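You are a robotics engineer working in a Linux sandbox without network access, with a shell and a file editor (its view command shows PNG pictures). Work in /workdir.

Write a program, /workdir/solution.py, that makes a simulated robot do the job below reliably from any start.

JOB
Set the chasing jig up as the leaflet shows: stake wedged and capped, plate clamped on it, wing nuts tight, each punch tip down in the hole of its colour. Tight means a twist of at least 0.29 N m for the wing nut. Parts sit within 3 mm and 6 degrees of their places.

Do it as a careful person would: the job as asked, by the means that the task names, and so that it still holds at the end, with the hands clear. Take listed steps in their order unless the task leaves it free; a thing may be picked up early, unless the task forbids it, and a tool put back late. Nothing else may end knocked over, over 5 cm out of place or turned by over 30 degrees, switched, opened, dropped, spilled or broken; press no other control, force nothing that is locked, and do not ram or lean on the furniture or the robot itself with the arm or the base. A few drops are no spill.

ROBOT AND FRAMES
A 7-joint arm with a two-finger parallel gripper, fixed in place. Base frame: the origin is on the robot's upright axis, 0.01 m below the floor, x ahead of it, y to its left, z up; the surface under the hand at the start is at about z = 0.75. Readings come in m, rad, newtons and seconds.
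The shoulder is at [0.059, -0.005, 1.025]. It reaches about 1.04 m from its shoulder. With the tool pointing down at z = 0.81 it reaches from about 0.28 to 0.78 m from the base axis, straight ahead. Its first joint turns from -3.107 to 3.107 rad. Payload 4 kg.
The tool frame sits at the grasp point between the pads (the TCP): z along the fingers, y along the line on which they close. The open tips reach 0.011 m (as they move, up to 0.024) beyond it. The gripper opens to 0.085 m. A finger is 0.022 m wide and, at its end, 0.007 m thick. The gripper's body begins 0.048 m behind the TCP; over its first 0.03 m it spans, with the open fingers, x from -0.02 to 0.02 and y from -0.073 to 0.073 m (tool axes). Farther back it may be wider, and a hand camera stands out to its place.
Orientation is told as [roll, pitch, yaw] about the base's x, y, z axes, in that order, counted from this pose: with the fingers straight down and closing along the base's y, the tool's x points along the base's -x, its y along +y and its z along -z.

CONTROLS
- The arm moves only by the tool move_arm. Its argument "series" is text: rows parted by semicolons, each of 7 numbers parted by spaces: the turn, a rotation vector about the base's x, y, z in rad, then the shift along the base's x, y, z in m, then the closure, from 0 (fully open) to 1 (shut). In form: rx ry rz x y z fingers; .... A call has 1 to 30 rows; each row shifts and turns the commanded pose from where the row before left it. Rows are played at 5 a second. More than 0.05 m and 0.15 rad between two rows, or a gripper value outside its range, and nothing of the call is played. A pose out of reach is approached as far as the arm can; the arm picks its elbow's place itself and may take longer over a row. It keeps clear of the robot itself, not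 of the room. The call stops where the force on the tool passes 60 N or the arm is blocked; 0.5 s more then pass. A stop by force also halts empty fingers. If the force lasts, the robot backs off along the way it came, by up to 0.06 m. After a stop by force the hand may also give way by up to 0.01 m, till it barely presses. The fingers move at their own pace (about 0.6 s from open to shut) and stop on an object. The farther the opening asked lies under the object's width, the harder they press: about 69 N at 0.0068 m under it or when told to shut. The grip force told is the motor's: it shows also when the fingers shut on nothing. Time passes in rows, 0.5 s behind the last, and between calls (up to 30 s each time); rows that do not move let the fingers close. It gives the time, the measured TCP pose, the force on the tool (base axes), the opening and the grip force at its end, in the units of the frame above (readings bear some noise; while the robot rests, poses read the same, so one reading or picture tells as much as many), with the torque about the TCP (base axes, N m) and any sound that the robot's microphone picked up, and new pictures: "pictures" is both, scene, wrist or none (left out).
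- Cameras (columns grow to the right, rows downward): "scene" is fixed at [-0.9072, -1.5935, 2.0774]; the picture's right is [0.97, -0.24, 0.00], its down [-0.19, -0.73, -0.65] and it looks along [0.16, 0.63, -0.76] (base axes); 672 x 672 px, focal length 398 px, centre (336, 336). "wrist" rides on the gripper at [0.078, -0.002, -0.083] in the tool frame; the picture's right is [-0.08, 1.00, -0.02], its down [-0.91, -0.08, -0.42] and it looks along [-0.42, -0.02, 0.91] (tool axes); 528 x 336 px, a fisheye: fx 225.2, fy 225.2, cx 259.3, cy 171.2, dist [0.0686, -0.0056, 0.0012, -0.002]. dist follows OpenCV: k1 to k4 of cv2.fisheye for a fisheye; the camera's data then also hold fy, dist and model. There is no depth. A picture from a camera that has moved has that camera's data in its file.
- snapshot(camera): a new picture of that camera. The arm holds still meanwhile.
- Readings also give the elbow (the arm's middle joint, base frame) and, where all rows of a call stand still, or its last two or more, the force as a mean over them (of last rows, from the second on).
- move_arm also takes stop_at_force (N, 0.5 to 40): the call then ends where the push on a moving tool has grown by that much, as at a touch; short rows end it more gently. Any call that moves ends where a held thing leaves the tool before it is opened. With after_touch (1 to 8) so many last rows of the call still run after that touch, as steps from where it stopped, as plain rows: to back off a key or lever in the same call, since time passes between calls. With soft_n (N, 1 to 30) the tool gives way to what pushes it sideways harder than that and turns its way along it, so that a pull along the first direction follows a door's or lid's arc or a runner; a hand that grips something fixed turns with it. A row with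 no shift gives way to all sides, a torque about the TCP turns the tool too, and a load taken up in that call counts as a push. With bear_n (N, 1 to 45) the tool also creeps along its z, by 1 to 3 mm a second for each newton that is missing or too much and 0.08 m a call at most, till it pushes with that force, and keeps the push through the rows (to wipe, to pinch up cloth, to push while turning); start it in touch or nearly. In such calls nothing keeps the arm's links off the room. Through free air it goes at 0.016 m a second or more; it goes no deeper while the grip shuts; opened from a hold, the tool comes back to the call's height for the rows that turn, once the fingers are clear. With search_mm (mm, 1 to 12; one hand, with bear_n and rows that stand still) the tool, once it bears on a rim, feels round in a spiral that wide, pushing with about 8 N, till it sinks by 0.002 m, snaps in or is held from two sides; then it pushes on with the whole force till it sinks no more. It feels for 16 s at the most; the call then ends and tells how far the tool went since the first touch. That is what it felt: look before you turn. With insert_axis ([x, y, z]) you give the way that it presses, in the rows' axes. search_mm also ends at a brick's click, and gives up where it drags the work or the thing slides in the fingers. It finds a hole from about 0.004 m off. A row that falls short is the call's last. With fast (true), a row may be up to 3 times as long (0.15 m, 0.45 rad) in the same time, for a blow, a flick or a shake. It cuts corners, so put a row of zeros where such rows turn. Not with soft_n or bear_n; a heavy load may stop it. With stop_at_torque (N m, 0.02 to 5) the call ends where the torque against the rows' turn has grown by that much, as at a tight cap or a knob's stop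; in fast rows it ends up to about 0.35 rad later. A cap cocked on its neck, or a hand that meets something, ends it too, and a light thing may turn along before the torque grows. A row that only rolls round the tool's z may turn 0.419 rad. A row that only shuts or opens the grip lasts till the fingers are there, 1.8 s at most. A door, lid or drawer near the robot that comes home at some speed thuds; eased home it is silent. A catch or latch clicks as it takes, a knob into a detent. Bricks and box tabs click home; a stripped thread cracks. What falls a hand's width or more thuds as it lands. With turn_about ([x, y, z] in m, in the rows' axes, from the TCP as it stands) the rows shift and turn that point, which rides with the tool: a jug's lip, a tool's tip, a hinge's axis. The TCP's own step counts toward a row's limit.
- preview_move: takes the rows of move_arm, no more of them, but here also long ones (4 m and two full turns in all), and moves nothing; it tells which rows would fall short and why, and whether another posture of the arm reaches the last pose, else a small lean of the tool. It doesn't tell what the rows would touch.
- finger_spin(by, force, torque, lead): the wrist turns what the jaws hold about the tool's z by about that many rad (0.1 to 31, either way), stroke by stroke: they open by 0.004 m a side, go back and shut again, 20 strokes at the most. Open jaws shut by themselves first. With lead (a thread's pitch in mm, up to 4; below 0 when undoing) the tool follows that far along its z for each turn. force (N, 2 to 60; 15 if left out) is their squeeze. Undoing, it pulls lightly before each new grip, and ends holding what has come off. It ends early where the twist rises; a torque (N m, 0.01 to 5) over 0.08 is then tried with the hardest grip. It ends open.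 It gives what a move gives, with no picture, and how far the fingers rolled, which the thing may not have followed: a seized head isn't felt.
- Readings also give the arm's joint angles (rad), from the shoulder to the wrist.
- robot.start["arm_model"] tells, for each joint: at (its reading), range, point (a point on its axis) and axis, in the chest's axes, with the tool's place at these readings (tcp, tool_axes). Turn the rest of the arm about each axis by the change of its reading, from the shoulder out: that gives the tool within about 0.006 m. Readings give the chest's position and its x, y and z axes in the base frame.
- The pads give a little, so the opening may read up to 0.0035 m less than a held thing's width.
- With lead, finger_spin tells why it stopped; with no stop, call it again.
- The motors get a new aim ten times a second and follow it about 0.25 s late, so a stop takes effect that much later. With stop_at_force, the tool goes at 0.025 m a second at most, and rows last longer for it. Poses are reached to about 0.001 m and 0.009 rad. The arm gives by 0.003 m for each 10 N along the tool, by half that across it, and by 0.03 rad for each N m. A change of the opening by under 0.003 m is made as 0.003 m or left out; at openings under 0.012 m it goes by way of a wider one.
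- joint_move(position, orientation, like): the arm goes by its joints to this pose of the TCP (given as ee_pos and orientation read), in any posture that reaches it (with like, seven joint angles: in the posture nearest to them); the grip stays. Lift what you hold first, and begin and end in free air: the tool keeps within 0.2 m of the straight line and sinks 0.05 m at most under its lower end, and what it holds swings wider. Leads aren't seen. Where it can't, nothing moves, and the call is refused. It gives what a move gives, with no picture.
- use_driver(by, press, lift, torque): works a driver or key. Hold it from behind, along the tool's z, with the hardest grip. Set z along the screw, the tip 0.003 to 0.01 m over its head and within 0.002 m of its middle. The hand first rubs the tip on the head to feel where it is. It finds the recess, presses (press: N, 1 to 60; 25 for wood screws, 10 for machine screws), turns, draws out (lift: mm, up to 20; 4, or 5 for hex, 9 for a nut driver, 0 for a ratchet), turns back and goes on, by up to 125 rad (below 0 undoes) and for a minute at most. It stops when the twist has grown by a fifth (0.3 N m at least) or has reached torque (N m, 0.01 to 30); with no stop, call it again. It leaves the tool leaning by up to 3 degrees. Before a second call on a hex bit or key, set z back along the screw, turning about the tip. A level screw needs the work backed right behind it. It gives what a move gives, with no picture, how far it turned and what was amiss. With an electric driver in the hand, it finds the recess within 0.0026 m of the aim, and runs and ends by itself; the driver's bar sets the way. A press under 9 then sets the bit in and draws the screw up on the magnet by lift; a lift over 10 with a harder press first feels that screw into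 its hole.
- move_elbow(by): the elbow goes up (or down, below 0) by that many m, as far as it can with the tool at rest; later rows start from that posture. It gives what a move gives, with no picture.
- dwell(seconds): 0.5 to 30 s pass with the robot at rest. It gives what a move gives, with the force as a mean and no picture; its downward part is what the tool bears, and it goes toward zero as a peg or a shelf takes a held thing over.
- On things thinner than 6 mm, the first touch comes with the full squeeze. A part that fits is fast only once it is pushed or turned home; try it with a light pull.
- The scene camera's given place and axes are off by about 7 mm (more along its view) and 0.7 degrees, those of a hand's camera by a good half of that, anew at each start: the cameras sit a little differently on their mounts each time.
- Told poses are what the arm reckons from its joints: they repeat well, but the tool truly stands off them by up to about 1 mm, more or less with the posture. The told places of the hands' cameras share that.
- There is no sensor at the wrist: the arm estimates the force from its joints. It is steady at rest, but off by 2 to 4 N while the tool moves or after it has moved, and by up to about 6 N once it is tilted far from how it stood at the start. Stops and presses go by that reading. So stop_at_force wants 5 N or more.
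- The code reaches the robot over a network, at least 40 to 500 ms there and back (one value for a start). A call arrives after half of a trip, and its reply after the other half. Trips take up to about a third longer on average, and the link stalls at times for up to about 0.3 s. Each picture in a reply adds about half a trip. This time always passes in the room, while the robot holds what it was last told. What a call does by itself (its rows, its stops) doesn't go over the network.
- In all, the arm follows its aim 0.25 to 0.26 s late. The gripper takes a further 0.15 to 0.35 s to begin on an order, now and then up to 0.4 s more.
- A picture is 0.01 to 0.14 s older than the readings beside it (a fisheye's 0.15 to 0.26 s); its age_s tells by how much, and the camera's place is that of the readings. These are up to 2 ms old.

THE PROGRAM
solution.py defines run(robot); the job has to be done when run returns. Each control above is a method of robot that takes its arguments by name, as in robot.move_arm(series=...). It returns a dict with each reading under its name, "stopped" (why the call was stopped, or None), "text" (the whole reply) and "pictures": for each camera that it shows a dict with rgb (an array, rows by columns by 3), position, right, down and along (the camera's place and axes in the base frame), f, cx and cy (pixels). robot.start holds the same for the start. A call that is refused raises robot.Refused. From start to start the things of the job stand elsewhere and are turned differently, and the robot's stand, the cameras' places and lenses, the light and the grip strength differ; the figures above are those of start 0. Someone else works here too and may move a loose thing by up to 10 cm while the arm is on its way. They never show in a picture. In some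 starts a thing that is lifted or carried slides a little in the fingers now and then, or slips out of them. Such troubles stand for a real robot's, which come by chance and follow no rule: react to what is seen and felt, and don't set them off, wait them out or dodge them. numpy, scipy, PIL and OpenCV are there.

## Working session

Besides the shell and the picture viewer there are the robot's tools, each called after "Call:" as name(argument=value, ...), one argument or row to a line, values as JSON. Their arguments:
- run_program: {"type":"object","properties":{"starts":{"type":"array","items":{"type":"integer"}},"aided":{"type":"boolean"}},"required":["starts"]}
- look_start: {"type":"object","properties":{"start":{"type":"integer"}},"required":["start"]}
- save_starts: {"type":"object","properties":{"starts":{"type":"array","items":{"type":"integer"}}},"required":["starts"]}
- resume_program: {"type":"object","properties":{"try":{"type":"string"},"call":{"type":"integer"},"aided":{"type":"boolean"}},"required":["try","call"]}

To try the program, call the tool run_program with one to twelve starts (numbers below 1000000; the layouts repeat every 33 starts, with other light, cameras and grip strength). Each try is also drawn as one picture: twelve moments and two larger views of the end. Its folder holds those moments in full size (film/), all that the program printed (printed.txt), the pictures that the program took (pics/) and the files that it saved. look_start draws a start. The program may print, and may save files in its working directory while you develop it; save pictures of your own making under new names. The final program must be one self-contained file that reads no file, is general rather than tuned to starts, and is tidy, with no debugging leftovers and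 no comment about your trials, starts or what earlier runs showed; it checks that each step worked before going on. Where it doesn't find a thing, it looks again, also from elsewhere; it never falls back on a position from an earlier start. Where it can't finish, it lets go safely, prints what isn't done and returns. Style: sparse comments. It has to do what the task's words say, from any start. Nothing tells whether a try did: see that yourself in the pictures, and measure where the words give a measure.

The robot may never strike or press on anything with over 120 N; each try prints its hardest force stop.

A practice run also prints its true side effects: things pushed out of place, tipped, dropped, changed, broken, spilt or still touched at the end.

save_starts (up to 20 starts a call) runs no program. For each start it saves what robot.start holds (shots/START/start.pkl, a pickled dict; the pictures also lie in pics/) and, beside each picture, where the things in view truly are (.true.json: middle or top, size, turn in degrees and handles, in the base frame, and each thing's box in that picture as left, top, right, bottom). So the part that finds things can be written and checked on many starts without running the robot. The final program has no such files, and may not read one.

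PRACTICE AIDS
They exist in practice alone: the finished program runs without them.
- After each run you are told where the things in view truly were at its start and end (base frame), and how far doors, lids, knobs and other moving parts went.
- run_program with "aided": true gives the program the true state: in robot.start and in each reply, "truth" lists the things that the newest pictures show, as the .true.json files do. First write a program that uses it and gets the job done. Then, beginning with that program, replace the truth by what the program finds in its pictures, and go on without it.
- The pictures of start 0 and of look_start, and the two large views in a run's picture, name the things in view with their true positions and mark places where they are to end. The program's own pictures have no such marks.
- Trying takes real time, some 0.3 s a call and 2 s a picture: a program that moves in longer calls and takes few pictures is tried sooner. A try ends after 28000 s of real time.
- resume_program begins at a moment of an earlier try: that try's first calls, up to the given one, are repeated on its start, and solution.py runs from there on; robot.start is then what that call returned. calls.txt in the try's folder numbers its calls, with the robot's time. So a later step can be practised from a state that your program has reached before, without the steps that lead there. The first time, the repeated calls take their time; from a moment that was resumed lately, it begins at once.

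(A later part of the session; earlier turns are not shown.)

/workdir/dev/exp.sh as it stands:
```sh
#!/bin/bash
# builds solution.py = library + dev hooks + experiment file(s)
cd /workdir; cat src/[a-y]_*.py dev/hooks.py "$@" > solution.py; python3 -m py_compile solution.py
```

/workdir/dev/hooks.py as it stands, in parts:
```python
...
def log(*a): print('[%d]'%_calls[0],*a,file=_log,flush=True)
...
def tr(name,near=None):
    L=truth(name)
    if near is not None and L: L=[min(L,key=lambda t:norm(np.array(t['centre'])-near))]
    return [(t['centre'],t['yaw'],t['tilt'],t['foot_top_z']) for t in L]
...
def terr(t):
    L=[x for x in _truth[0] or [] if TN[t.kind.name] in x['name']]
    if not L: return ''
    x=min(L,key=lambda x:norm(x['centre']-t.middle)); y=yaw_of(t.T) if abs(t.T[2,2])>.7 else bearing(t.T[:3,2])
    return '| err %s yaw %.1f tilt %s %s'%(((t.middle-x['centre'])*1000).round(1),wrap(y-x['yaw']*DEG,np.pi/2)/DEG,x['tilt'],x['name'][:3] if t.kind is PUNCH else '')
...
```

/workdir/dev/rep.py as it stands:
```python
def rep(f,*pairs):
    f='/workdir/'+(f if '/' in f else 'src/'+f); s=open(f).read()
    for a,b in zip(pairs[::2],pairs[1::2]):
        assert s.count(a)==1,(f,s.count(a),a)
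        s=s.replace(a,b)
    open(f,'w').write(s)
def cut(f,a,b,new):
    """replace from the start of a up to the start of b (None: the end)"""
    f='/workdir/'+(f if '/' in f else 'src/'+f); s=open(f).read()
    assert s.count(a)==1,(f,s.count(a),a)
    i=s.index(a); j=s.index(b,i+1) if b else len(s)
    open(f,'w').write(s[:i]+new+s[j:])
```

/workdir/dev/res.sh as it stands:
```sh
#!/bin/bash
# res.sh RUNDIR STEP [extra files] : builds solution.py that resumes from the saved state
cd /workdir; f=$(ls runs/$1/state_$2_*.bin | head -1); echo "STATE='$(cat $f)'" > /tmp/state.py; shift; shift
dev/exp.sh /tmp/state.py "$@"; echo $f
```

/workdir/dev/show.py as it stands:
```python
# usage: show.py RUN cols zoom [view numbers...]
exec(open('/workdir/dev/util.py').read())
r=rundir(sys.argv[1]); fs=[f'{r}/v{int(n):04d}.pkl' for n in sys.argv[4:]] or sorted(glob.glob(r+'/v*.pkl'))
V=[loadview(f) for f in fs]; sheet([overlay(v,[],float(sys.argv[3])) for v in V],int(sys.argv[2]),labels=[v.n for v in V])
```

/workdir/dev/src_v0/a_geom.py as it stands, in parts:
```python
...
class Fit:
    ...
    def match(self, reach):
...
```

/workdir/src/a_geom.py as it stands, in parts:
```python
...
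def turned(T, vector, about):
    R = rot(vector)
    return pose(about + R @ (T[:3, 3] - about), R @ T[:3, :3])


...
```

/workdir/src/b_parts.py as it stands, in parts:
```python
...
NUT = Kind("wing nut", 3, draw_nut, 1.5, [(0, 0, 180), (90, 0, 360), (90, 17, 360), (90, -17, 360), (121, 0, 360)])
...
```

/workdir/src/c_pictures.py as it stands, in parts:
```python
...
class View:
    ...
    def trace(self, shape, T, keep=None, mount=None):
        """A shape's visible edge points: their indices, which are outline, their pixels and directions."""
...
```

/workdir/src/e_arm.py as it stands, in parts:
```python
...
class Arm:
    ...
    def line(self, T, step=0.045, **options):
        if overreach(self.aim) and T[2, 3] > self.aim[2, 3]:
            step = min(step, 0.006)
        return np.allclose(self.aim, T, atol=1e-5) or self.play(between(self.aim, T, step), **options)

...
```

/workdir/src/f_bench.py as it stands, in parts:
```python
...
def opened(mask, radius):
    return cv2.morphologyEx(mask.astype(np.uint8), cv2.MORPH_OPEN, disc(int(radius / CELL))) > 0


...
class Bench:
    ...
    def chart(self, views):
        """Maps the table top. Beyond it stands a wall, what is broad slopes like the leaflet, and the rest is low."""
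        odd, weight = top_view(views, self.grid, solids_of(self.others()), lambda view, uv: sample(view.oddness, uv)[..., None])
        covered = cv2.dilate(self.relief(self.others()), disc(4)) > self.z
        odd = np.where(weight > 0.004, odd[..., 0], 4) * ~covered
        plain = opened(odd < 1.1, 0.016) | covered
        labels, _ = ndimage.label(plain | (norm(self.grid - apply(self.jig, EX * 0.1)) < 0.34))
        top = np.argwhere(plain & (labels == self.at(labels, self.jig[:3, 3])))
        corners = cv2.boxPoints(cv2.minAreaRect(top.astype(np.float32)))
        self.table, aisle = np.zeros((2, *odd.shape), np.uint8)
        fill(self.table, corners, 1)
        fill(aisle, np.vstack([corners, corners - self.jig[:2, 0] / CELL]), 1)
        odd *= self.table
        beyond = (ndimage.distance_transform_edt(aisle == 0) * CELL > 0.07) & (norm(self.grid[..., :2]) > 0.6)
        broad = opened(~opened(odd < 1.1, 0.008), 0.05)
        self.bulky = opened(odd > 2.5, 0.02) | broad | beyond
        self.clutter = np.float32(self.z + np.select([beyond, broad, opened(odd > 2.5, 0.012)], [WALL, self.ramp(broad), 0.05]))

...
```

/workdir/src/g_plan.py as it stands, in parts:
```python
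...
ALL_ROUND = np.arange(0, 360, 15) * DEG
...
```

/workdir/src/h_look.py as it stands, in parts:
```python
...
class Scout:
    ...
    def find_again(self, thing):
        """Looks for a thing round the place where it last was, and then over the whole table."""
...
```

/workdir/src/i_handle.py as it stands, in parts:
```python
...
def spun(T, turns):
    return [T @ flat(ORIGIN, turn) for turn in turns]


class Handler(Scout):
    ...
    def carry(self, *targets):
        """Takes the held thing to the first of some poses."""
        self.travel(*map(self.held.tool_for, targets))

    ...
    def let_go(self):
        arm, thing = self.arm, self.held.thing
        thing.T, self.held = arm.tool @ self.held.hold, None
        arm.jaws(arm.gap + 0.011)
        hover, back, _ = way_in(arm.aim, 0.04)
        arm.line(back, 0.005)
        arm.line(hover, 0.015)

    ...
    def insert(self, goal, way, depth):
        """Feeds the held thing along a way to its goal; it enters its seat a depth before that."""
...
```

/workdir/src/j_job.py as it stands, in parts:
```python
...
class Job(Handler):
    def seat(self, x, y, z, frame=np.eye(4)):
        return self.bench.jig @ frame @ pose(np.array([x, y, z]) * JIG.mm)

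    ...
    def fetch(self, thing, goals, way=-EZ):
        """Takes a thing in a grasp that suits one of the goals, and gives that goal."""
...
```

```bash
cd /workdir; cut -c1-170 $(ls -d runs/*_start112 | tail -1)/log.txt | head -70; sed -n '/===== 5/,/===== 7/p;/===== 13/,/===== 14/p' runs/045_start117/log.txt | cut -c1-150 | head -80
```

```text
[0] ===== 2 set the stake t 123.4 cpu 1
[2] TROUBLE the stake is not where it was
[4] sighted stake 0.16 0.71 rest 79/-45 0 | err [-0.7 -0.4  0.8] yaw 10.0 tilt 79 
[6] sighted stake 0.04 0.83 rest 79/-46 0 | err [-0.8 -0.7  0.9] yaw 10.2 tilt 79 
[8] sighted stake 0.04 0.85 rest 79/-45 0 | err [-0.9 -0.7  0.9] yaw 10.1 tilt 79 
[14]   slant rest 80/-45 | err [-0.9 -0.7  0.4] yaw 10.2 tilt 79 
[14] plan stake inf
[14]   detour righted 11.46
[14]   detour crosswise 4.13
[19] hover stake 0.74 [-0.1  0.2 -0.1] | err [-1.  -0.5  0.3] yaw 10.2 tilt 79 
[21] gripped stake -0.4 92.0 lean 0
[22] ref [ 0.8 -0.4  0. ] | err [-1.5 -1.1  0.9] yaw 10.6 tilt 79 
[27] reseat stake 0.91 0.93 [ 0.4  0.8 -0.6] [ 0.  -0.7  0. ] | err [-1.2 -1.8  0.1] yaw 10.1 tilt 80  gap -0.3
[28] set down 0.4
[34] sighted stake 0.04 1.08 rest 79/-45 0 | err [-0.8 -0.4  0.7] yaw 10.3 tilt 79 
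[40]   slant rest 79/-45 | err [-0.8 -0.3  0.3] yaw 10.4 tilt 79 
[40] plan stake inf
[40]   detour righted 2.04
[45] hover stake 1.07 [0.1 0.2 0. ] | err [-0.7 -0.1  0.4] yaw 10.2 tilt 79 
[47] gripped stake -0.2 91.8 lean 30
[48] ref [-0.4  0.3 -0.2] | err [-0.6  0.2  0.7] yaw 10.1 tilt 80 
[53] reseat stake 1.52 1.55 [ 0.4  0.2 -0.2] [ 0.   0.4 -0.1] | err [-0.3  0.2 -0.4] yaw -0.1 tilt 1  gap 0.0
[55] set down 1.1
[61] sighted stake 0.04 1.32 rest 0/0 0 | err [-0.7  0.1 -0.8] yaw -1.0 tilt 0 
[69]   slant rest 0/0 | err [-0.1 -0.4 -0.7] yaw -0.5 tilt 0 
[69] plan stake 0.0
[74] hover stake 1.07 [ 0.1  0.1 -0. ] | err [ 0.  -0.3 -0.7] yaw -0.3 tilt 0 
[76] gripped stake 0.1 91.3 lean 0
[77] ref [-0.   0.3  0. ] | err [-0.8 -0.5 -0.4] yaw -0.7 tilt 0 
[82] reseat stake 1.71 1.7 [ 0.1  0.1 -0.2] [ 0.   0.3 -0. ] | err [-0.5 -0.9 -0.2] yaw -0.5 tilt 0  gap 0.1
[82] jig shift [ 0.1  0.1 -0. ] 0.93
[85] pressed 0.8 [-0.1  0.1  0.8] [-0.2  3.  -3.9]
[88] confirm stake 0.78 [ 0.1  0.  -0. ] | err [-0.4 -0.8 -0.6] yaw -0.7 tilt 0 
[88] ===== 3 feed the wedge t 324.4 cpu 18
[92] sighted wedge 0.04 1.21 rest 0/0 0 | err [-0.1 -0.8 -0.5] yaw -0.5 tilt 0 
[94]   slant rest 0/0 | err [-0.  -0.9 -0.4] yaw -0.5 tilt 0 
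[94] plan wedge 1.76
[99] hover wedge 1.33 [-0.1  0.5  0. ] | err [-0.1 -0.4 -0.4] yaw -0.4 tilt 0 
[101] gripped wedge -0.1 92.0 lean 0
[102] ref [-0.2  0.3  0. ] | err [ 0.  -0.3 -0.3] yaw 0.2 tilt 0 
[108] reseat wedge 1.73 1.75 [-0.4 -0.1  0.1] [ 0.  -0.5  0.1] | err [ 0.1 -0.5 -0.8] yaw -0.5 tilt 0  gap 0.0
[108] jig shift [-0.5 -0.3  0. ] 0.82
[111] pressed -2.6 [2.6 0.6 0.2] [-1.6  0.5  0.6]
[114] ===== end t 388.7
[118] END stake | err [-0.4 -0.8 -0.6] yaw -0.7 tilt 0 
[118] END wedge | err [ 1.3 -0.3  0.2] yaw 0.3 tilt 5 
[108] ===== 5 cap the stake t 336.4 cpu 48
[113] sighted cap 0.04 1.39 rest 0/0 0 | err [-1.5  0.6 -0.5] yaw 8.0 tilt 0 
[113] plan cap 0.2
[116] hover cap -0.58 [ 0.3  0.5 -0. ] | err [-1.3  1.2 -0.5] yaw 8.1 tilt 0 
[116] TROUBLE the cap is not where it was
[119] sighted cap 0.16 1.06 rest 0/0 0 | err [-70.2 -26.   -0.4] yaw 8.8 tilt 0 
[121] sighted cap 0.04 1.39 rest 0/0 0 | err [-66.1 -27.2  -0.5] yaw 8.0 tilt 0 
[123] sighted cap 0.04 1.34 rest 0/0 0 | err [-66.3 -27.   -0.5] yaw 8.0 tilt 0 
[123] plan cap 0.2
[126] hover cap 1.34 [-0.3  1.  -0. ] | err [-66.5 -26.   -0.5] yaw 12.4 tilt 0 
[128] gripped cap -0.1 21.5 lean 0
[129] ref [-0.  -0.2 -0. ] | err [-66.5 -26.5  -0.2] yaw 8.0 tilt 0 
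[134] reseat cap 1.8 1.8 [0.1 0.  0.1] [ 0.  -0.1 -0. ] | err [  31.1 -444.7  130.7] yaw -0.1 tilt 0  gap 0.0
[134] jig shift [-0.1 -0.1  0. ] 0.91
[137] pressed -1.2 [-0.1  0.4 -1.2] [0.2 0.6 2.6]
[140] confirm cap 0.83 [-0.3  1.2 -0. ] | err [  30.9 -445.   105.8] yaw 0.1 tilt 0 
[140] ===== 6 lay the plate t 400.0 cpu 50
[144] sighted plate 0.04 1.35 rest 0/0 0 | err [ 0.   0.9 -0.3] yaw 39.0 tilt 0 
[144] plan plate 3.49
[147] hover plate 1.17 [-0.8 -0.5  0. ] | err [-0.8  0.5 -0.3] yaw 38.4 tilt 0 
[149] gripped plate 1.6 35.2 lean 49
[154] REFUSED, then False [1.05 0.85 0.02 0.61 0.78 2.03 2.86] [ 0.16  0.81 -0.06  0.86 -0.1   1.95  1.66]
[154] no way True None
[154] TROUBLE the way was not free
[163] sighted plate 0.04 1.29 rest 0/0 0 | err [   5.3   -7.5 -326.3] yaw 39.0 tilt 23 
[163] plan plate 3.49
[166] hover plate 0.99 [-0.7  1.2 -0. ] | err [   4.7   -6.4 -326.3] yaw 38.6 tilt 23 
[169] gripped plate 1.2 34.5 lean 49
[174] REFUSED, then True [ 1.09  0.86  0.17  0.53  0.7   2.05 -0.19] [ 0.48  0.82  0.06  0.71  0.14  2.   -1.03]
[177] REFUSED, then True [ 0.48  0.82  0.06  0.71  0.14  2.   -1.03] [-0.12  0.79 -0.04  0.89 -0.43  1.95 -1.88]
[180] plate | err [   0.7   -0.8 -205.7] yaw 37.3 tilt 1  0.0024 [ 0.1261  0.932  -0.3399]
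[181] plate down 1.1 [0.  0.1 2.3]
[184] ===== 7 centre the plate t 506.6 cpu 51
[370] ===== 13 start wing nut 2 t 968.5 cpu 60
[374] sighted wing nut 0.04 0.98 rest 90/0 0 | err [-0.1 -0.6 -0.3] yaw -0.4 tilt 90 
[376]   slant rest 90/0 | err [ 0.5 -0.1 -0.3] yaw -1.1 tilt 90 
[376] plan wing nut inf
[376]   detour righted 2.62
[381] hover wing nut 1.01 [ 0.1 -1.6  0. ] | err [ 0.6 -1.6 -0.3] yaw -0.3 tilt 90 
[383] gripped wing nut -0.0 37.1 lean 40
[384] ref [-0.3 -0.4  0.3] | err [ 0.5 -1.5  0.2] yaw -1.6 tilt 90 
[389] reseat wing nut 1.35 1.54 [ 0.3  0.7 -3.7] [-0.  1.  0.] | err [-0.3  0.8 -1.7] yaw 0.9 tilt 1  gap 0.0
[390] set down -0.5
[394] sighted wing nut 0.04 1.06 rest 0/0 0 | err [-0.3  0.2 -0.5] yaw -0.5 tilt 0 
[394] plan wing nut 0.0
[397] hover wing nut 1.13 [-0.   0.4  0. ] | err [-0.3  0.7 -0.5] yaw -0.3 tilt 0 
[399] gripped wing nut -0.0 36.7 lean 0
[400] ref [ 0.2 -0.1  0. ] | err [-0.3  0.3 -0.2] yaw -0.8 tilt 0 
[405] reseat wing nut 1.52 1.52 [-0.2 -0.2 -0.2] [ 0.  -0.1  0. ] | err [ 77.  421.6 -10.2] yaw 38.0 tilt 0  gap 0.0
[405] jig shift [ 0.2 -0.1  0. ] 0.82
[408] pressed -2.4 [ 0.  -0.2 -2.4] [ 0.4 -1.5  0.3]
[412] on stud 0.69 [-0.  -0.   5.9] | err [ 77.2 421.7 -34.7] yaw 38.9 tilt 0 
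[412] ===== 14 tighten wing nut 2 t 1078.3 cpu 63
```

```bash
cd /workdir; grep -A3 "DROPPED" runs/*/log.txt | cut -c1-170 | head -40; sed -n '/^\[490\]/,/^\[560\]/p' runs/045_start117/log.txt | head -5;  awk -F'[][]' '$2>484 && $2<560' runs/045_start117/log.txt | cut -c1-150
```

```text
runs/029_start3/log.txt:[602] DROPPED wing nut at [0.6374 0.0238 0.021 ] from [0.6393 0.0332]
runs/029_start3/log.txt-[602] TROUBLE the wing nut is not where it was
runs/029_start3/log.txt-[605] again wing nut 1.04 | err [0.4 0.6 0.5] yaw 0.3 tilt 90 
runs/029_start3/log.txt-[607] inspect wing nut 1.08 | err [0.3 0.7 0.5] yaw -0.4 tilt 90 
--
runs/036_start39/log.txt:[204] DROPPED dog at [0.4261 0.0055 0.0304] from [0.4259 0.0038]
runs/036_start39/log.txt-[204] TROUBLE the dog is not where it was
runs/036_start39/log.txt-[207] sighted dog 0.16 1.06 rest 0/0 0 | err [-1.1 -0.6  0.1] yaw 1.9 tilt 0 
runs/036_start39/log.txt-[209] sighted dog 0.04 1.06 rest 0/0 0 | err [-0.7 -0.8  0.1] yaw 0.1 tilt 0 
--
runs/036_start39/log.txt:[269] DROPPED wing nut at [ 0.5528 -0.0182  0.0596] from [0.5836 0.0918]
runs/036_start39/log.txt-[269] TROUBLE the wing nut is not where it was
runs/036_start39/log.txt-[273] sighted wing nut 0.16 0.8 rest 0/0 0 | err [-0.6 -1.2  0. ] yaw -0.1 tilt 0 
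runs/036_start39/log.txt-[275] sighted wing nut 0.04 0.97 rest 0/0 0 | err [-0.3 -1.3  0. ] yaw 0.4 tilt 0 
--
runs/039_start100/log.txt:[317] DROPPED wing nut at [0.1664 0.5035 0.0747] from [0.1874 0.5295]
runs/039_start100/log.txt-[317] TROUBLE the wing nut is not where it was
runs/039_start100/log.txt-[320] sighted wing nut 0.16 0.72 rest 90/-17 0 | err [ 0.2  0.  -0.3] yaw 0.9 tilt 90 
runs/039_start100/log.txt-[322] sighted wing nut 0.04 0.92 rest 90/-17 0 | err [ 0.5  1.5 -0.3] yaw -3.4 tilt 90 
--
runs/039_start103/log.txt:[528] DROPPED wing nut at [ 0.5344 -0.3479  0.049 ] from [ 0.5778 -0.2826]
runs/039_start103/log.txt-[528] TROUBLE the wing nut is not where it was
runs/039_start103/log.txt-[531] sighted wing nut 0.16 1.07 rest 121/0 0 | err [ 0.4 -0.5 -0. ] yaw -0.1 tilt 121 
runs/039_start103/log.txt-[533] sighted wing nut 0.04 1.12 rest 121/0 0 | err [ 0.3 -0.7 -0. ] yaw -0.1 tilt 121 
--
runs/039_start109/log.txt:[593] DROPPED wing nut at [0.407  0.2273 0.0572] from [0.3153 0.3051]
runs/039_start109/log.txt-[593] TROUBLE the wing nut is not where it was
runs/039_start109/log.txt-[596] sighted wing nut 0.16 0.88 rest 90/0 0 | err [ 0.  -0.4 -0.1] yaw -2.7 tilt 90 
runs/039_start109/log.txt-[598] sighted wing nut 0.04 0.87 rest 90/17 0 | err [-0.  -0.3 -0.1] yaw -0.6 tilt 90 
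--
runs/039_start109/log.txt:[615] DROPPED wing nut at [0.4429 0.2367 0.0401] from [0.4302 0.2405]
runs/039_start109/log.txt-[615] TROUBLE the wing nut is not where it was
runs/039_start109/log.txt-[618] sighted wing nut 0.16 0.93 rest 0/0 0 | err [ 0.5 -0.3 -0.6] yaw 0.0 tilt 0 
runs/039_start109/log.txt-[620] sighted wing nut 0.04 0.99 rest 0/0 0 | err [ 0.9 -0.1 -0.6] yaw 0.2 tilt 0 
[490] hover wing nut 1.09 [1.1 1.6 0. ] | err [ 1.2  1.4 -0.2] yaw 0.5 tilt 90 
[493] gripped wing nut -11.9 0.2 lean 0
[495] TROUBLE the wing nut was not gripped
[497] TROUBLE the wing nut is not where it was
[500] sighted wing nut 0.16 0.99 rest 121/0 0 | err [-1.   0.1 -1. ] yaw 1.6 tilt 90 
[485]   slant rest 90/-1 | err [ 0.1 -0.2 -0.3] yaw -0.4 tilt 90 
[485] plan wing nut inf
[485]   detour crosswise 2.45
[490] hover wing nut 1.09 [1.1 1.6 0. ] | err [ 1.2  1.4 -0.2] yaw 0.5 tilt 90 
[493] gripped wing nut -11.9 0.2 lean 0
[495] TROUBLE the wing nut was not gripped
[497] TROUBLE the wing nut is not where it was
[500] sighted wing nut 0.16 0.99 rest 121/0 0 | err [-1.   0.1 -1. ] yaw 1.6 tilt 90 
[502] sighted wing nut 0.04 0.73 rest 90/17 0 | err [-0.1 -0.1 -0.2] yaw 9.4 tilt 90 
[504] sighted wing nut 0.04 0.75 rest 90/18 0 | err [-1.2 -1.2 -0.2] yaw 8.9 tilt 90 
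[506]   slant rest 90/19 | err [-3.6 -0.7 -0.2] yaw -0.6 tilt 90 
[506] plan wing nut inf
[506] TROUBLE the wing nut can't be taken where it lies
[510] sighted wing nut 0.04 0.93 rest 90/17 0 | err [ 0.2  0.7 -0.2] yaw -3.8 tilt 90 
[514]   slant rest 90/16 | err [-0.1  0.6 -0.2] yaw -3.1 tilt 90 
[514] plan wing nut inf
[514] TROUBLE the wing nut can't be taken where it lies
[516] TROUBLE the wing nut is not where it was
[518] sighted wing nut 0.16 1.0 rest 90/0 0 | err [-0.1  0.1 -0.3] yaw -0.9 tilt 90 
[522] sighted wing nut 0.16 0.98 rest 90/17 0 | err [-0.4  0.2 -0.2] yaw -1.2 tilt 90 
[524] sighted wing nut 0.16 1.01 rest 90/17 0 | err [-0.4 -0.2 -0.2] yaw -0.1 tilt 90 
[526] sighted wing nut 0.16 1.01 rest 90/17 0 | err [-0.4 -0.2 -0.2] yaw -0.1 tilt 90 
[543] stock [('keeper', np.float64(1.25)), ('punch stand', np.float64(1.22)), ('punch', np.int64(1)), ('punch', np.int64(3)), ('punch', np.int64(0)), 
[559] stock [('keeper', np.float64(1.22)), ('punch stand', np.float64(1.2)), ('punch', np.int64(1)), ('punch', np.int64(3)), ('punch', np.int64(0)), (
[559] TROUBLE no wing nut was found
```

```bash
cd /workdir; awk -F'[][]' '$2>=543 && $2<640' runs/045_start117/log.txt | sed 's/np.float64//g;s/np.int64//g' | cut -c1-200; sed -n 488,496p runs/045_start117/trace.txt | cut -c1-260; python3 dev/show.py 45_117 3 1.2 490 497 502 510 516 518
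```

```text
[543] stock [('keeper', (1.25)), ('punch stand', (1.22)), ('punch', (1)), ('punch', (3)), ('punch', (0)), ('punch', (2))]
[559] stock [('keeper', (1.22)), ('punch stand', (1.2)), ('punch', (1)), ('punch', (3)), ('punch', (0)), ('punch', (2)), ('wing nut', (0.84))]
[559] TROUBLE no wing nut was found
[561] sighted wing nut 0.04 1.05 rest 90/0 0 | err [-0.2  0.7 -0.3] yaw -0.9 tilt 90 
[563]   slant rest 90/16 | err [-0.  -0.1 -0.2] yaw 0.6 tilt 90 
[563] plan wing nut inf
[563]   detour righted 3.4
[569] hover wing nut 0.79 [-1.1  0.7  0. ] | err [-1.1  0.6 -0.2] yaw 0.4 tilt 90 
[573] touch -1.7 [ 0.  -1.2  2. ]
[574] gripped wing nut 1.2 36.7 lean 40
[575] ref [ 0.1 -0.1 -0.1] | err [-0.3 -0.   0.6] yaw 1.0 tilt 90 
[580] reseat wing nut 1.45 1.52 [ 1.2  0.6 -3.7] [0.  0.9 0. ] | err [-0.  -0.2 -0.6] yaw -1.0 tilt 1  gap 0.8
[581] set down 0.5
[586] sighted wing nut 0.04 1.08 rest 0/0 0 | err [ 0.1  0.1 -0.5] yaw 0.0 tilt 0 
[586] plan wing nut 0.0
[589] hover wing nut 1.07 [-0.3  0.   0. ] | err [-0.1  0.1 -0.5] yaw -0.1 tilt 0 
[592] gripped wing nut -0.0 36.9 lean 0
[593] ref [-0.2  0.2 -0. ] | err [-0.2 -0.1 -0.4] yaw 0.1 tilt 0 
[598] reseat wing nut 1.5 1.53 [-0.1 -0.5 -0.4] [-0.  -0.6  0. ] | err [ 62.  386.2  -9.4] yaw -38.9 tilt 0  gap 0.0
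[598] jig shift [-0.  0. -0.] 0.76
[601] pressed -1.5 [ 0.7  0.1 -1.5] [0.4 0.4 0.5]
[605] on stud 0.58 [ 0.  -0.   5.4] | err [ 62.  385.8 -34.2] yaw -40.6 tilt 0 
[605] ===== 16 tighten wing nut 3 t 1585.7 cpu 131
[610] on stud 0.64 [0.  0.2 7.1] | err [ 62.1 385.9 -32.4] yaw -38.8 tilt 0 
[613] stroke 1.5 True -0.08 17.2 [ 0.581 -0.899]
[617] stroke 3.1 True -0.0 17.2 [ 0.578 -0.901]
[622] stroke 3.1 True -0.12 17.2 [ 0.585 -0.913]
[627] stroke 3.1 True -0.07 17.2 [ 0.579 -0.904]
[632] stroke 3.1 True 0.04 17.2 [ 0.572 -0.894]
[637] stroke 3.1 True -0.04 17.2 [ 0.592 -0.909]
488 move_arm {'n': 1, 'd': [0.0, 0.0, -40.0], 'g': 55.2} -> ee_pos=[0.3848, -0.4357, 0.8081] orientation=[0.0, 0.005, 0.789] ft_force=[-0.1, 0.2, -0.1] torque=[0.01, 0.02, -0.15] finger_gap=0.0548 grip_force=0.1 joint angles=[-0.915, 0.798, 0.028, 1.466, -0.01
489 move_arm {'n': 1, 'd': [0.0, 0.0, 0.0], 'g': 57.9} -> ee_pos=[0.3842, -0.4351, 0.8077] orientation=[0.002, 0.005, 0.789] ft_force=[-0.2, 0.0, -0.2] mean force=[-0.26, -0.02, -0.23] torque=[0.04, -0.03, -0.13] finger_gap=0.058 grip_force=0.0 joint angles=[-
490 move_arm {'pictures': 'wrist', 'n': 1, 'd': [0.0, 0.0, 0.0], 'g': 57.9} -> ee_pos=[0.3842, -0.4351, 0.8077] orientation=[0.002, 0.005, 0.789] ft_force=[-0.3, 0.0, -0.2] mean force=[-0.28, -0.02, -0.21] torque=[0.04, -0.04, -0.14] finger_gap=0.058 grip_forc
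491 move_arm {'stop_at_force': 9, 'n': 2, 'd': [0.6, 1.0, -40.0], 'g': 57.9} -> ee_pos=[0.3847, -0.434, 0.767] orientation=[0.002, 0.005, 0.789] ft_force=[0.1, 0.1, 0.3] torque=[-0.03, -0.02, -0.01] finger_gap=0.058 grip_force=0.0 joint angles=[-0.909, 0.862, 
492 move_arm {'n': 1, 'd': [0.0, 0.0, 0.0], 'g': 57.9} -> ee_pos=[0.3846, -0.4343, 0.7674] orientation=[-0.005, -0.002, 0.787] ft_force=[0.7, 0.0, -0.2] torque=[0.0, 0.06, -0.08] finger_gap=0.058 grip_force=0.0 joint angles=[-0.916, 0.859, 0.028, 1.499, -0.033
493 move_arm {'n': 1, 'd': [0.0, 0.0, 0.0], 'g': 29.9} -> ee_pos=[0.3847, -0.4342, 0.7674] orientation=[-0.005, -0.002, 0.787] ft_force=[0.7, -0.1, -0.2] mean force=[0.71, -0.04, -0.19] torque=[0.01, 0.08, -0.08] finger_gap=0.03 grip_force=0.2 joint angles=[-0
494 move_arm {'n': 1, 'd': [0.0, 0.0, 0.0], 'g': 57.9} -> ee_pos=[0.3848, -0.4343, 0.7675] orientation=[-0.005, -0.002, 0.787] ft_force=[0.8, -0.1, -0.2] mean force=[0.74, -0.07, -0.19] torque=[0.0, 0.07, -0.08] finger_gap=0.058 grip_force=0.1 joint angles=[-0
495 move_arm {'n': 2, 'd': [0.0, 0.0, 40.0], 'g': 57.9} -> ee_pos=[0.3847, -0.4343, 0.808] orientation=[-0.009, -0.005, 0.789] ft_force=[0.0, -0.8, 0.4] torque=[0.09, -0.01, -0.15] finger_gap=0.058 grip_force=0.0 joint angles=[-0.916, 0.792, 0.033, 1.48, -0.04
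496 joint_move {'position': [0.4034768275038434, -0.3852781854667077, 0.8256233443844572], 'orientation': [0.0, 0.34906585039886595, 1.3089969389957472], 'like': [-0.6518594421902169, 0.6705925722026482, 1.756328424390978e-17, 1.7603457995426663, 0.55132223458
```

View /workdir/pics/m.png

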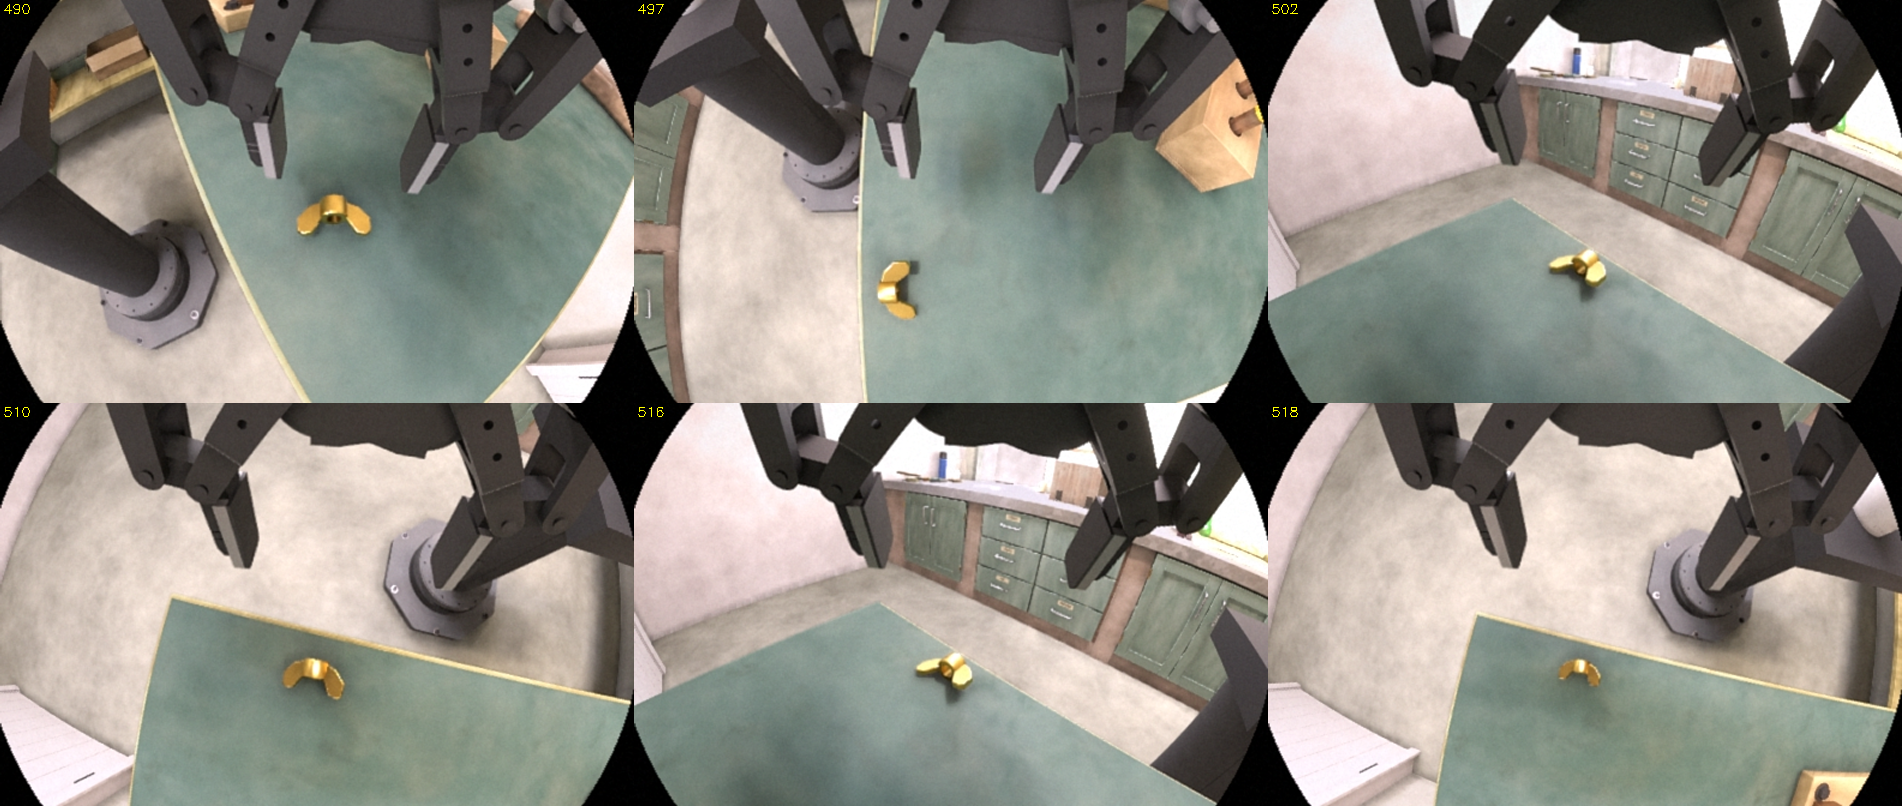

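```bash
cd /workdir; cat > /tmp/e.py <<'E'
exec(open('/workdir/dev/rep.py').read())
rep('f_bench.py','''        odd = np.where(weight > 0.004, odd[..., 0], 4) * ~covered
''','''        seen = weight > 0.004
        odd = np.where(seen, odd[..., 0], 4) * ~covered
''','''        broad = opened(~opened(odd < 1.1, 0.008), 0.05)
''','''        broad, low = opened(~opened(odd < 1.1, 0.008), 0.05), opened(seen & (odd > 2.5), 0.012)
''','self.bulky = opened(odd > 2.5, 0.02) | broad | beyond','self.bulky = opened(low, 0.02) | broad | beyond',
'[beyond, broad, opened(odd > 2.5, 0.012)]','[beyond, broad, low]')
E
python3 /tmp/e.py; cat > /tmp/drop.py <<'E'
LAST=18
_ls=load_state
def load_state(job,t):
    i=_ls(job,t); job.leniency=0; return i
def drop_all(job):
    arm=job.arm
    nuts=[t for t in job.bench.loose if t.kind is NUT and not getattr(t,'done',0)]
    for p in nuts:
        spot=SPOTS[0]
        goals=spun(job.seat(*spot), ALL_ROUND)
        g=job.fetch(p,goals)
        job.carry(g)
        arm.line(turned(arm.aim,arm.aim[:3,1]*0.5,arm.aim[:3,3]))
        p.done=1; del SPOTS[0]
        job.let_go()
        job.find_again(p)
        log('LAID',terr(p),tr('nut',p.middle))
SPOTS=[(25,10,160),(70,-95,110),(60,90,110)]
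_steps=Job.steps
def _s(self):
    s=_steps(self); s.insert(11,('lay',lambda:drop_all(self))); return s
Job.steps=_s
E
dev/res.sh 045_start113 11 /tmp/drop.py; grep -c REFUSED runs/045_start113/trace.txt
```

```text
runs/045_start113/state_11_246.bin
0
```

Call:
resume_program(
  try="045_start113",
  call=246,
  aided=true,
)

```text
start 113: the program ran to its end; ended at 1523 s after 531 calls; force stops 0; side effects: none; picture: runs/047_start113/film.png
truly, at the start (base frame, m): round steel stake middle [0.613, 0.199, 0.772], turned -104.0 degrees; pale wedge middle [0.62, 0.361, 0.743], turned -63.0 degrees; leather cap middle [0.61, -0.104, 0.742], turned 100.0 degrees; fish scale plate middle [0.4, 0.18, 0.742], turned -24.0 degrees; clamp dog middle [0.186, -0.512, 0.738], turned 11.0 degrees; clamp dog middle [0.512, -0.438, 0.738], turned -5.0 degrees; clamp dog middle [0.382, -0.574, 0.738], turned 148.0 degrees; red banded punch middle [0.358, -0.461, 0.789], turned 111.0 degrees; yellow banded punch middle [0.365, -0.416, 0.789], turned -10.0 degrees; green banded punch middle [0.372, -0.372, 0.789], turned -92.0 degrees; blue banded punch middle [0.379, -0.327, 0.789], turned 54.0 degrees; wing nut middle [0.256, -0.31, 0.741], turned 152.0 degrees; stake keeper middle [0.542, 0.093, 0.773], turned -121.0 degrees; leaflet middle [0.795, -0.113, 0.873], turned -99.0 degrees
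truly, at the end (base frame, m): pale wedge middle [0.415, -0.085, 0.789], turned -100.0 degrees; fish scale plate middle [0.433, -0.09, 0.861], turned -81.0 degrees; clamp dog middle [0.401, 0.005, 0.876], turned 110.0 degrees; clamp dog middle [0.53, -0.106, 0.876], turned -10.0 degrees; clamp dog middle [0.37, -0.164, 0.876], turned -130.0 degrees; red banded punch middle [0.358, -0.461, 0.789], turned 111.0 degrees; yellow banded punch middle [0.365, -0.416, 0.789], turned -10.0 degrees; green banded punch middle [0.372, -0.372, 0.789], turned -92.0 degrees; blue banded punch middle [0.379, -0.327, 0.789], turned 54.0 degrees; wing nut middle [0.369, -0.165, 0.892], turned -155.0 degrees; wing nut middle [0.532, -0.106, 0.892], turned 63.0 degrees; wing nut middle [0.4, 0.006, 0.892], turned 76.0 degrees; stake keeper middle [0.542, 0.093, 0.773], turned -121.0 degrees; punch stand middle [0.369, -0.394, 0.759], turned -99.0 degrees
The chasing jig is set up.
```

```bash
cd /workdir; grep -v stroke $(ls -d runs/*_start113 | tail -1)/log.txt | sed 's/np.float64//g;s/np.int64//g' | cut -c1-150 | head -130
```

```text
[0] ===== 11 lay t 476.4 cpu 1
[5] sighted wing nut 0.04 1.04 rest 90/0 0 | err [ 0.3  0.6 -0.4] yaw -0.0 tilt 90 
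[7]   slant rest 90/1 | err [-0.1  1.1 -0.4] yaw 0.5 tilt 90 
[7] plan wing nut inf
[7]   detour righted 3.83
[10] hover wing nut 1.03 [1.3 1.1 0. ] | err [ 1.2  2.2 -0.4] yaw -2.4 tilt 90 
[13] gripped wing nut 0.1 83.7 lean 20
[14] ref [-0.3  0.1  0.1] | err [ 0.8  2.  -0.5] yaw 0.7 tilt 90 
[19] reseat wing nut 1.56 1.59 [ 0.4  0.2 -1.1] [-0.   0.8 -0. ] | err [ 0.3  0.1 -1.3] yaw 1.0 tilt 15  gap 0.1
[20] set down -1.3
[24] sighted wing nut 0.04 1.05 rest 0/0 0 | err [-0.2  0.7  0.2] yaw -0.2 tilt 0 
[24] plan wing nut 0.0
[27] hover wing nut 1.13 [0.2 0.3 0. ] | err [-0.1  1.   0.2] yaw 0.6 tilt 0 
[29] gripped wing nut 0.1 83.7 lean 0
[30] ref [ 0.2 -0.2  0. ] | err [-0.1  1.5  0.4] yaw -0.2 tilt 0 
[41] sighted wing nut 0.16 0.7 rest 0/0 120 | err [-1.1  0.6 -0.9] yaw 0.6 tilt 0 
[44] sighted wing nut 0.04 0.81 rest 0/0 120 | err [-0.7  0.4 -0.9] yaw -0.1 tilt 0 
[44] LAID | err [-0.7  0.4 -0.9] yaw -0.1 tilt 0  [([0.438, -0.099, 0.864], 123.0, 0, [0.853, 0.875])]
[47] sighted wing nut 0.04 1.01 rest 90/0 0 | err [-0.6  0.2 -0.4] yaw -0.9 tilt 90 
[49]   slant rest 90/0 | err [-0.5  0.3 -0.4] yaw -0.4 tilt 90 
[49] plan wing nut inf
[49]   detour righted 5.17
[52] hover wing nut 0.97 [-0.5 -0.8  0. ] | err [-0.9 -0.6 -0.4] yaw 1.1 tilt 90 
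[54] gripped wing nut 0.1 84.2 lean 10
[55] ref [-0.1 -0.   0. ] | err [-0.8 -0.4 -0.1] yaw -0.6 tilt 90 
[63] reseat wing nut 1.64 1.63 [ 0.1  0.2 -0.1] [0.  0.9 0. ] | err [-1.3  0.3 -0.8] yaw -0.2 tilt 24  gap 0.1
[64] set down -0.5
[68] sighted wing nut 0.04 0.9 rest 0/0 0 | err [-0.9 -0.3  0.2] yaw 0.2 tilt 0 
[68] plan wing nut 0.08
[71] hover wing nut 1.16 [ 0.2 -0.1  0. ] | err [-0.7 -0.4  0.2] yaw -0.4 tilt 0 
[73] gripped wing nut 0.1 83.5 lean 0
[74] ref [0.2 0.2 0. ] | err [-0.8 -0.6  0.5] yaw 0.2 tilt 0 
[87] sighted wing nut 0.16 0.79 rest 90/0 24 | err [-0.2  0.6 -0.1] yaw -2.9 tilt 90 
[91] sighted wing nut 0.04 0.8 rest 90/17 24 | err [-0.2  1.1 -0.1] yaw -1.0 tilt 90 
[91] LAID | err [-0.2  1.1 -0.1] yaw -1.0 tilt 90  [([0.503, -0.228, 0.765], -37.0, 90, [0.751, 0.779])]
[95] sighted wing nut 0.04 0.96 rest 90/0 0 | err [-0.2  0.2 -0.4] yaw -0.7 tilt 90 
[97]   slant rest 90/0 | err [-0.1  0.3 -0.4] yaw -0.5 tilt 90 
[97] plan wing nut inf
[97]   detour righted 3.2
[100] hover wing nut 0.93 [-0.1 -0.1 -0. ] | err [-0.2  0.2 -0.4] yaw -0.7 tilt 90 
[103] gripped wing nut 0.1 83.6 lean 20
[104] ref [-0.  -0.4  0. ] | err [0.  0.5 0.1] yaw -1.1 tilt 90 
[109] reseat wing nut 1.49 1.55 [ 0.   0.1 -1.1] [ 0.   0.7 -0. ] | err [-0.  -0.   0.3] yaw -0.9 tilt 15  gap 0.1
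[110] set down 1.0
[114] sighted wing nut 0.04 1.03 rest 0/0 0 | err [0.8 0.8 0.2] yaw -0.0 tilt 0 
[114] plan wing nut 0.2
[117] hover wing nut 1.16 [-0.2  0.6  0. ] | err [0.7 1.4 0.2] yaw -0.9 tilt 0 
[119] gripped wing nut 0.1 83.7 lean 0
[120] ref [-0.2  0.3  0. ] | err [0.8 0.5 0.2] yaw -0.3 tilt 0 
[131] sighted wing nut 0.16 0.74 rest 0/0 0 | err [-0.9  0.1  0.2] yaw -1.1 tilt 0 
[134] sighted wing nut 0.04 0.78 rest 0/0 0 | err [-1.4 -0.6  0.2] yaw 0.4 tilt 0 
[134] LAID | err [-1.4 -0.6  0.2] yaw 0.4 tilt 0  [([0.467, 0.056, 0.743], -24.0, 0, [0.732, 0.754])]
[134] ===== 12 start wing nut 1 t 765.3 cpu 28
[137] sighted wing nut 0.04 0.83 rest 0/0 120 | err [-1.   0.6 -0.9] yaw 0.2 tilt 0 
[137] plan wing nut 1.1
[140] hover wing nut 0.61 [0.3 0.1 0. ] | err [-0.7  0.7 -0.9] yaw 2.2 tilt 0 
[143] gripped wing nut 0.1 83.7 lean 0
[144] ref [-0.4  0.3  0. ] | err [-0.6  1.2 -0.7] yaw -1.2 tilt 0 
[149] reseat wing nut 1.4 1.41 [-0.2 -0.2  0.1] [-0.  -1.7  0. ] | err [-0.4  0.4 -1.3] yaw -0.5 tilt 0  gap 0.1
[149] jig shift [ 0.2  0.2 -0. ] 0.71
[151] pressed -2.1 [ 0.1 -0.5 -2.1] [ 0.9 -0.8 -0.5]
[155] on stud 0.62 [-0.   0.   8.4] | err [-0.4  0.2 -0.1] yaw 0.2 tilt 0 
[155] ===== 13 tighten wing nut 1 t 807.9 cpu 30
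[160] on stud 0.62 [-0.  -0.1  8.3] | err [-0.3  0.1 -0.2] yaw 0.6 tilt 0 
[237] twists [ 0.    0.    0.23  0.19  0.14 -0.02 -0.13 -0.26 -0.3   0.01  0.2   0.3   0.46  0.67  0.53  0.68  0.7 ]
[240] on stud 0.64 [ 0.1 -0.1  0.4] | err [-0.2  0.  -0.1] yaw 0.4 tilt 0 
[240] ===== 14 start wing nut 2 t 959.3 cpu 31
[245] TROUBLE the wing nut is not where it was
[249] sighted wing nut 0.16 0.68 rest 0/0 0 | err [-1.2 -0.4  0.2] yaw 0.3 tilt 0 
[252] sighted wing nut 0.04 0.79 rest 0/0 0 | err [-1.3 -0.5  0.2] yaw 0.7 tilt 0 
[254] sighted wing nut 0.04 0.8 rest 0/0 0 | err [-1.4 -0.6  0.2] yaw 0.8 tilt 0 
[254] plan wing nut inf
[259] dragged wing nut -7.0 [-16.  58.   0.] lean 21 [ 1.  -1.2  9.9]
[263] sighted wing nut 0.16 0.9 rest 0/0 0 | err [-0.9  0.4  0.2] yaw -0.5 tilt 0 
[267] sighted wing nut 0.04 1.0 rest 0/0 0 | err [-0.9  0.2  0.2] yaw -0.9 tilt 0 
[269] sighted wing nut 0.04 0.94 rest 0/0 0 | err [-0.9  0.6  0.2] yaw -0.2 tilt 0 
[269] plan wing nut 3.35
[274] hover wing nut 0.9 [ 0.3 -0.   0. ] | err [-0.6  0.6  0.2] yaw 0.2 tilt 0 
[277] gripped wing nut 0.1 84.0 lean 0
[278] ref [ 0.   0.3 -0. ] | err [-0.4  0.5  0.2] yaw 0.2 tilt 0 
[283] reseat wing nut 1.42 1.44 [ 0.2 -0.2  0.1] [-0.  -1.2 -0. ] | err [-1.1 -0.   0. ] yaw 0.7 tilt 0  gap 0.1
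[283] jig shift [ 0.2  0.2 -0. ] 0.72
[285] pressed -1.0 [-0.3 -0.4 -1. ] [-0.1 -0.2  0.8]
[289] on stud 0.7 [-0.  -0.   7.4] | err [-0.8  0.6 -1.1] yaw 0.9 tilt 0 
[289] ===== 15 tighten wing nut 2 t 1064.7 cpu 46
[293] on stud 0.63 [ 0.  -0.2  8.7] | err [-0.8  0.4  0.2] yaw -0.2 tilt 0 
[370] twists [ 0.    0.    0.36  0.42  0.37  0.21  0.15  0.02  0.07  0.01 -0.13 -0.2   0.16  0.32  0.35  0.28  0.48  0.72  0.81]
[373] on stud 0.69 [-0.  -0.   0.4] | err [-0.8  0.6 -0.1] yaw 0.1 tilt 0 
[373] ===== 16 start wing nut 3 t 1212.2 cpu 48
[378] sighted wing nut 0.04 0.8 rest 90/17 24 | err [ 0.1  1.3 -0.1] yaw -1.5 tilt 90 
[382]   slant rest 90/17 | err [-0.1  1.1 -0.1] yaw -0.5 tilt 90 
[382] plan wing nut inf
[382]   detour crosswise 5.01
[387] hover wing nut 0.49 [-0.4  0.2 -0. ] | err [-0.4  1.3 -0.1] yaw -1.3 tilt 90 
[391] touch -2.4 [0.  0.5 0. ]
[392] gripped wing nut -3.1 80.7 lean 0
[393] ref [ 0.1 -0.   0. ] 
[398] reseat wing nut 0.44 0.7 [-0.  -0.9 -3.4] [ 0.  -2.4  0. ] | err [ 0.8 -3.5 -0.8] yaw 16.3 tilt 93  gap 0.0
[400] set down 1.3
[404] sighted wing nut 0.04 0.97 rest 90/17 0 | err [ 0.3 -0.4  0.6] yaw -1.1 tilt 90 
[406]   slant rest 90/18 | err [ 0.2 -0.2  0.6] yaw -0.9 tilt 90 
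[406] plan wing nut inf
[406]   detour righted 5.56
[409] hover wing nut 0.91 [-1.3 -0.3 -0. ] | err [-1.  -0.5  0.6] yaw -0.9 tilt 90 
[413] touch -2.6 [0.  1.  0.2]
[414] gripped wing nut 1.7 84.0 lean 10
[415] ref [ 0.6  0.3 -0.1] | err [-0.6  1.1  1.7] yaw 0.8 tilt 90 
[421] reseat wing nut 1.36 1.4 [ 0.3 -0.9 -2.9] [ 0.   1.7 -0. ] | err [-0.9  1.1  0.3] yaw 3.6 tilt 24  gap 1.1
[422] set down 0.3
[427] sighted wing nut 0.04 0.94 rest 0/0 0 | err [-0.4 -0.1  0.2] yaw 0.5 tilt 0 
[427] plan wing nut 0.07
[430] hover wing nut 1.17 [ 0.  -0.3  0. ] | err [-0.4 -0.5  0.2] yaw -0.1 tilt 0 
[433] gripped wing nut 0.1 83.8 lean 0
[434] ref [-0.3 -0.5 -0. ] | err [-1.1  0.2  0.1] yaw -0.0 tilt 0 
[440] reseat wing nut 1.59 1.58 [-0.5 -0.1 -0.7] [ 0.  -0.4  0.1] | err [ 0.1 -0.4 -0.2] yaw -0.5 tilt 0  gap 0.1
[440] jig shift [ 0.1  0.  -0. ] 0.54
[443] pressed -1.5 [ 0.5 -0.5 -1.5] [ 0.4 -0.4  0.2]
[447] on stud 0.6 [ 0.  -0.   8.8] | err [-0.9  0.6  0.3] yaw -0.3 tilt 0 
[447] ===== 17 tighten wing nut 3 t 1366.8 cpu 54
[451] on stud 0.64 [-0.1 -0.1  7.8] | err [-0.9  0.6 -0.7] yaw -0.2 tilt 0 
[524] twists [0.   0.   0.01 0.06 0.22 0.37 0.92 1.14]
[527] on stud 0.67 [ 0.  -0.2  0.1] | err [-0.9  0.5 -0.4] yaw 0.2 tilt 0 
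[528] ===== end t 1518.3
[531] END stake | err [-1.   1.2 -1. ] yaw -0.3 tilt 0 
[531] END wedge | err [-1.7  0.7  0.2] yaw -0.3 tilt 1 
[531] END cap | err [-0.   1.2  0.4] yaw -9.3 tilt 0 
[531] END plate | err [-0.3  1.1 -0.2] yaw -19.3 tilt 0 
[531] END dog | err [ 0.2  0.5 -0.1] yaw -0.3 tilt 0 
[531] END dog | err [-1.3  0.2 -0.1] yaw -0.3 tilt 0 
[531] END dog | err [-0.9  0.8 -0.1] yaw -0.3 tilt 0 
```

```bash
cd /workdir; cat > dev/tq.py <<'E'
import re,glob,sys,numpy as np
np.set_printoptions(precision=2,suppress=True,linewidth=200)
fin=[];free=[];idle=[]
for d in sorted(glob.glob('/workdir/runs/*')):
    if int(d.split('/')[-1][:3])<int(sys.argv[1]): continue
    try: L=open(d+'/log.txt').read().splitlines(); T=open(d+'/trace.txt').read().splitlines()
    except: continue
    tq={int(l.split()[0]):float(m.group(1)) for l in T for m in [re.search(r' torque=\[.*?, .*?, (.*?)\]',l)] if m}
    for l in L:
        m=re.match(r'\[(\d+)\] twists \[(.*)\]',l)
        if m:
            n=int(m.group(1)); tw=np.array(m.group(2).split(),float); fin.append((tq[n]-tq[n+1],tw[-1],tw.max(),len(tw)))
            if fin[-1][0]<.45: print(d[-12:],n,round(fin[-1][0],2),tw[2:])
        m=re.match(r'\[(\d+)\] stroke 3.1 True',l)
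        if m: n=int(m.group(1)); free.append(tq[n]-tq[n+1]); idle.append(tq[n])
    for l in T:
        if 'sound' in l and 'crack' in l: print(d,l[:200])
fin=np.array(fin); print(len(fin),'drop on opening',np.percentile(fin[:,0],[0,2,10,50,90,100]),'reading',np.percentile(fin[:,2],[0,10,50,90,100]),'n',np.percentile(fin[:,3],[0,50,90,100]))
print('free',np.std(free),np.percentile(free,[0,1,50,99,100]),'idle',np.std(idle))
E
python3 dev/tq.py 36; grep -ho "sound[a-z]*=[^=]*" runs/0[34]*/trace.txt | cut -c1-60 | sort | uniq -c | sort -rn | head
```

```text
Traceback (most recent call last):
  File "/workdir/dev/tq.py", line 12, in <module>
    n=int(m.group(1)); tw=np.array(m.group(2).split(),float); fin.append((tq[n]-tq[n+1],tw[-1],tw.max(),len(tw)))
                          ~~~~~~~~^^^^^^^^^^^^^^^^^^^^^^^^^^
ValueError: could not convert string to float: '0,'
```

```bash
cd /workdir; sed -i "s/m.group(2).split()/m.group(2).replace(',',' ').split()/" dev/tq.py; python3 dev/tq.py 36; grep -hoi "crack.\{0,60\}\|thud.\{0,40\}" runs/0[1-4]*/trace.txt | sort | uniq -c | sort -rn | head -5; sed -n 237,238p runs/047_start113/trace.txt
```

```text
/036_start52 503 0.04 [0.27 0.28 0.18 0.37 0.03 0.13 0.33 0.09 0.2  0.15 0.28 0.03 0.21 0.12 0.1  0.38 0.09 0.27]
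/036_start52 544 0.28 [0.34 0.27 0.01 0.1  0.05 0.07 0.05 0.52 0.59 0.61 0.61]
/036_start52 672 0.12 [0.32 0.21 0.21 0.19 0.37 0.24 0.31 0.4  0.18 0.21 0.34 0.21 0.41 0.25 0.17 0.26 0.21 0.22]
/036_start54 423 0.12 [-0.04  0.07 -0.08 -0.1  -0.01 -0.04 -0.08 -0.01 -0.08  0.1  -0.19 -0.05  0.04  0.05 -0.03 -0.15  0.04 -0.11]
66 drop on opening [0.04 0.12 0.56 0.78 0.99 1.32] reading [0.1  0.66 0.78 0.96 1.16] n [ 4.   8.  19.5 22. ]
free 0.08876605650141392 [-0.36 -0.23  0.02  0.23  0.33] idle 0.13283595505611204
      2 thud
      1 thud, thud
237 move_arm {'n': 1, 'd': [0.0, 0.0, 0.0], 'g': 4.0} -> ee_pos=[0.5312, -0.1065, 0.9074] orientation=[-0.003, -0.007, 0.656] ft_force=[-0.3, -0.5, -1.1] torque=[-0.12, -0.09, 0.67] finger_gap=0.0151 grip_force=83.8 joint angles=[0.487, 0.876, 1.337, 1.628, -0.878, 1.351, -1.508] joints allow=[1.745, -6.283]
238 move_arm {'n': 1, 'd': [0.0, 0.0, 0.0], 'g': 53.0} -> ee_pos=[0.5312, -0.1065, 0.9073] orientation=[-0.004, -0.005, 0.626] ft_force=[0.2, 0.3, -1.2] mean force=[0.14, 0.15, -1.19] torque=[-0.22, -0.05, -0.08] finger_gap=0.0532 grip_force=0.2 joint angles=[0.489, 0.881, 1.342, 1.628, -0.881, 1.356, -1.534] joints allow=[1.745, -6.283]
```

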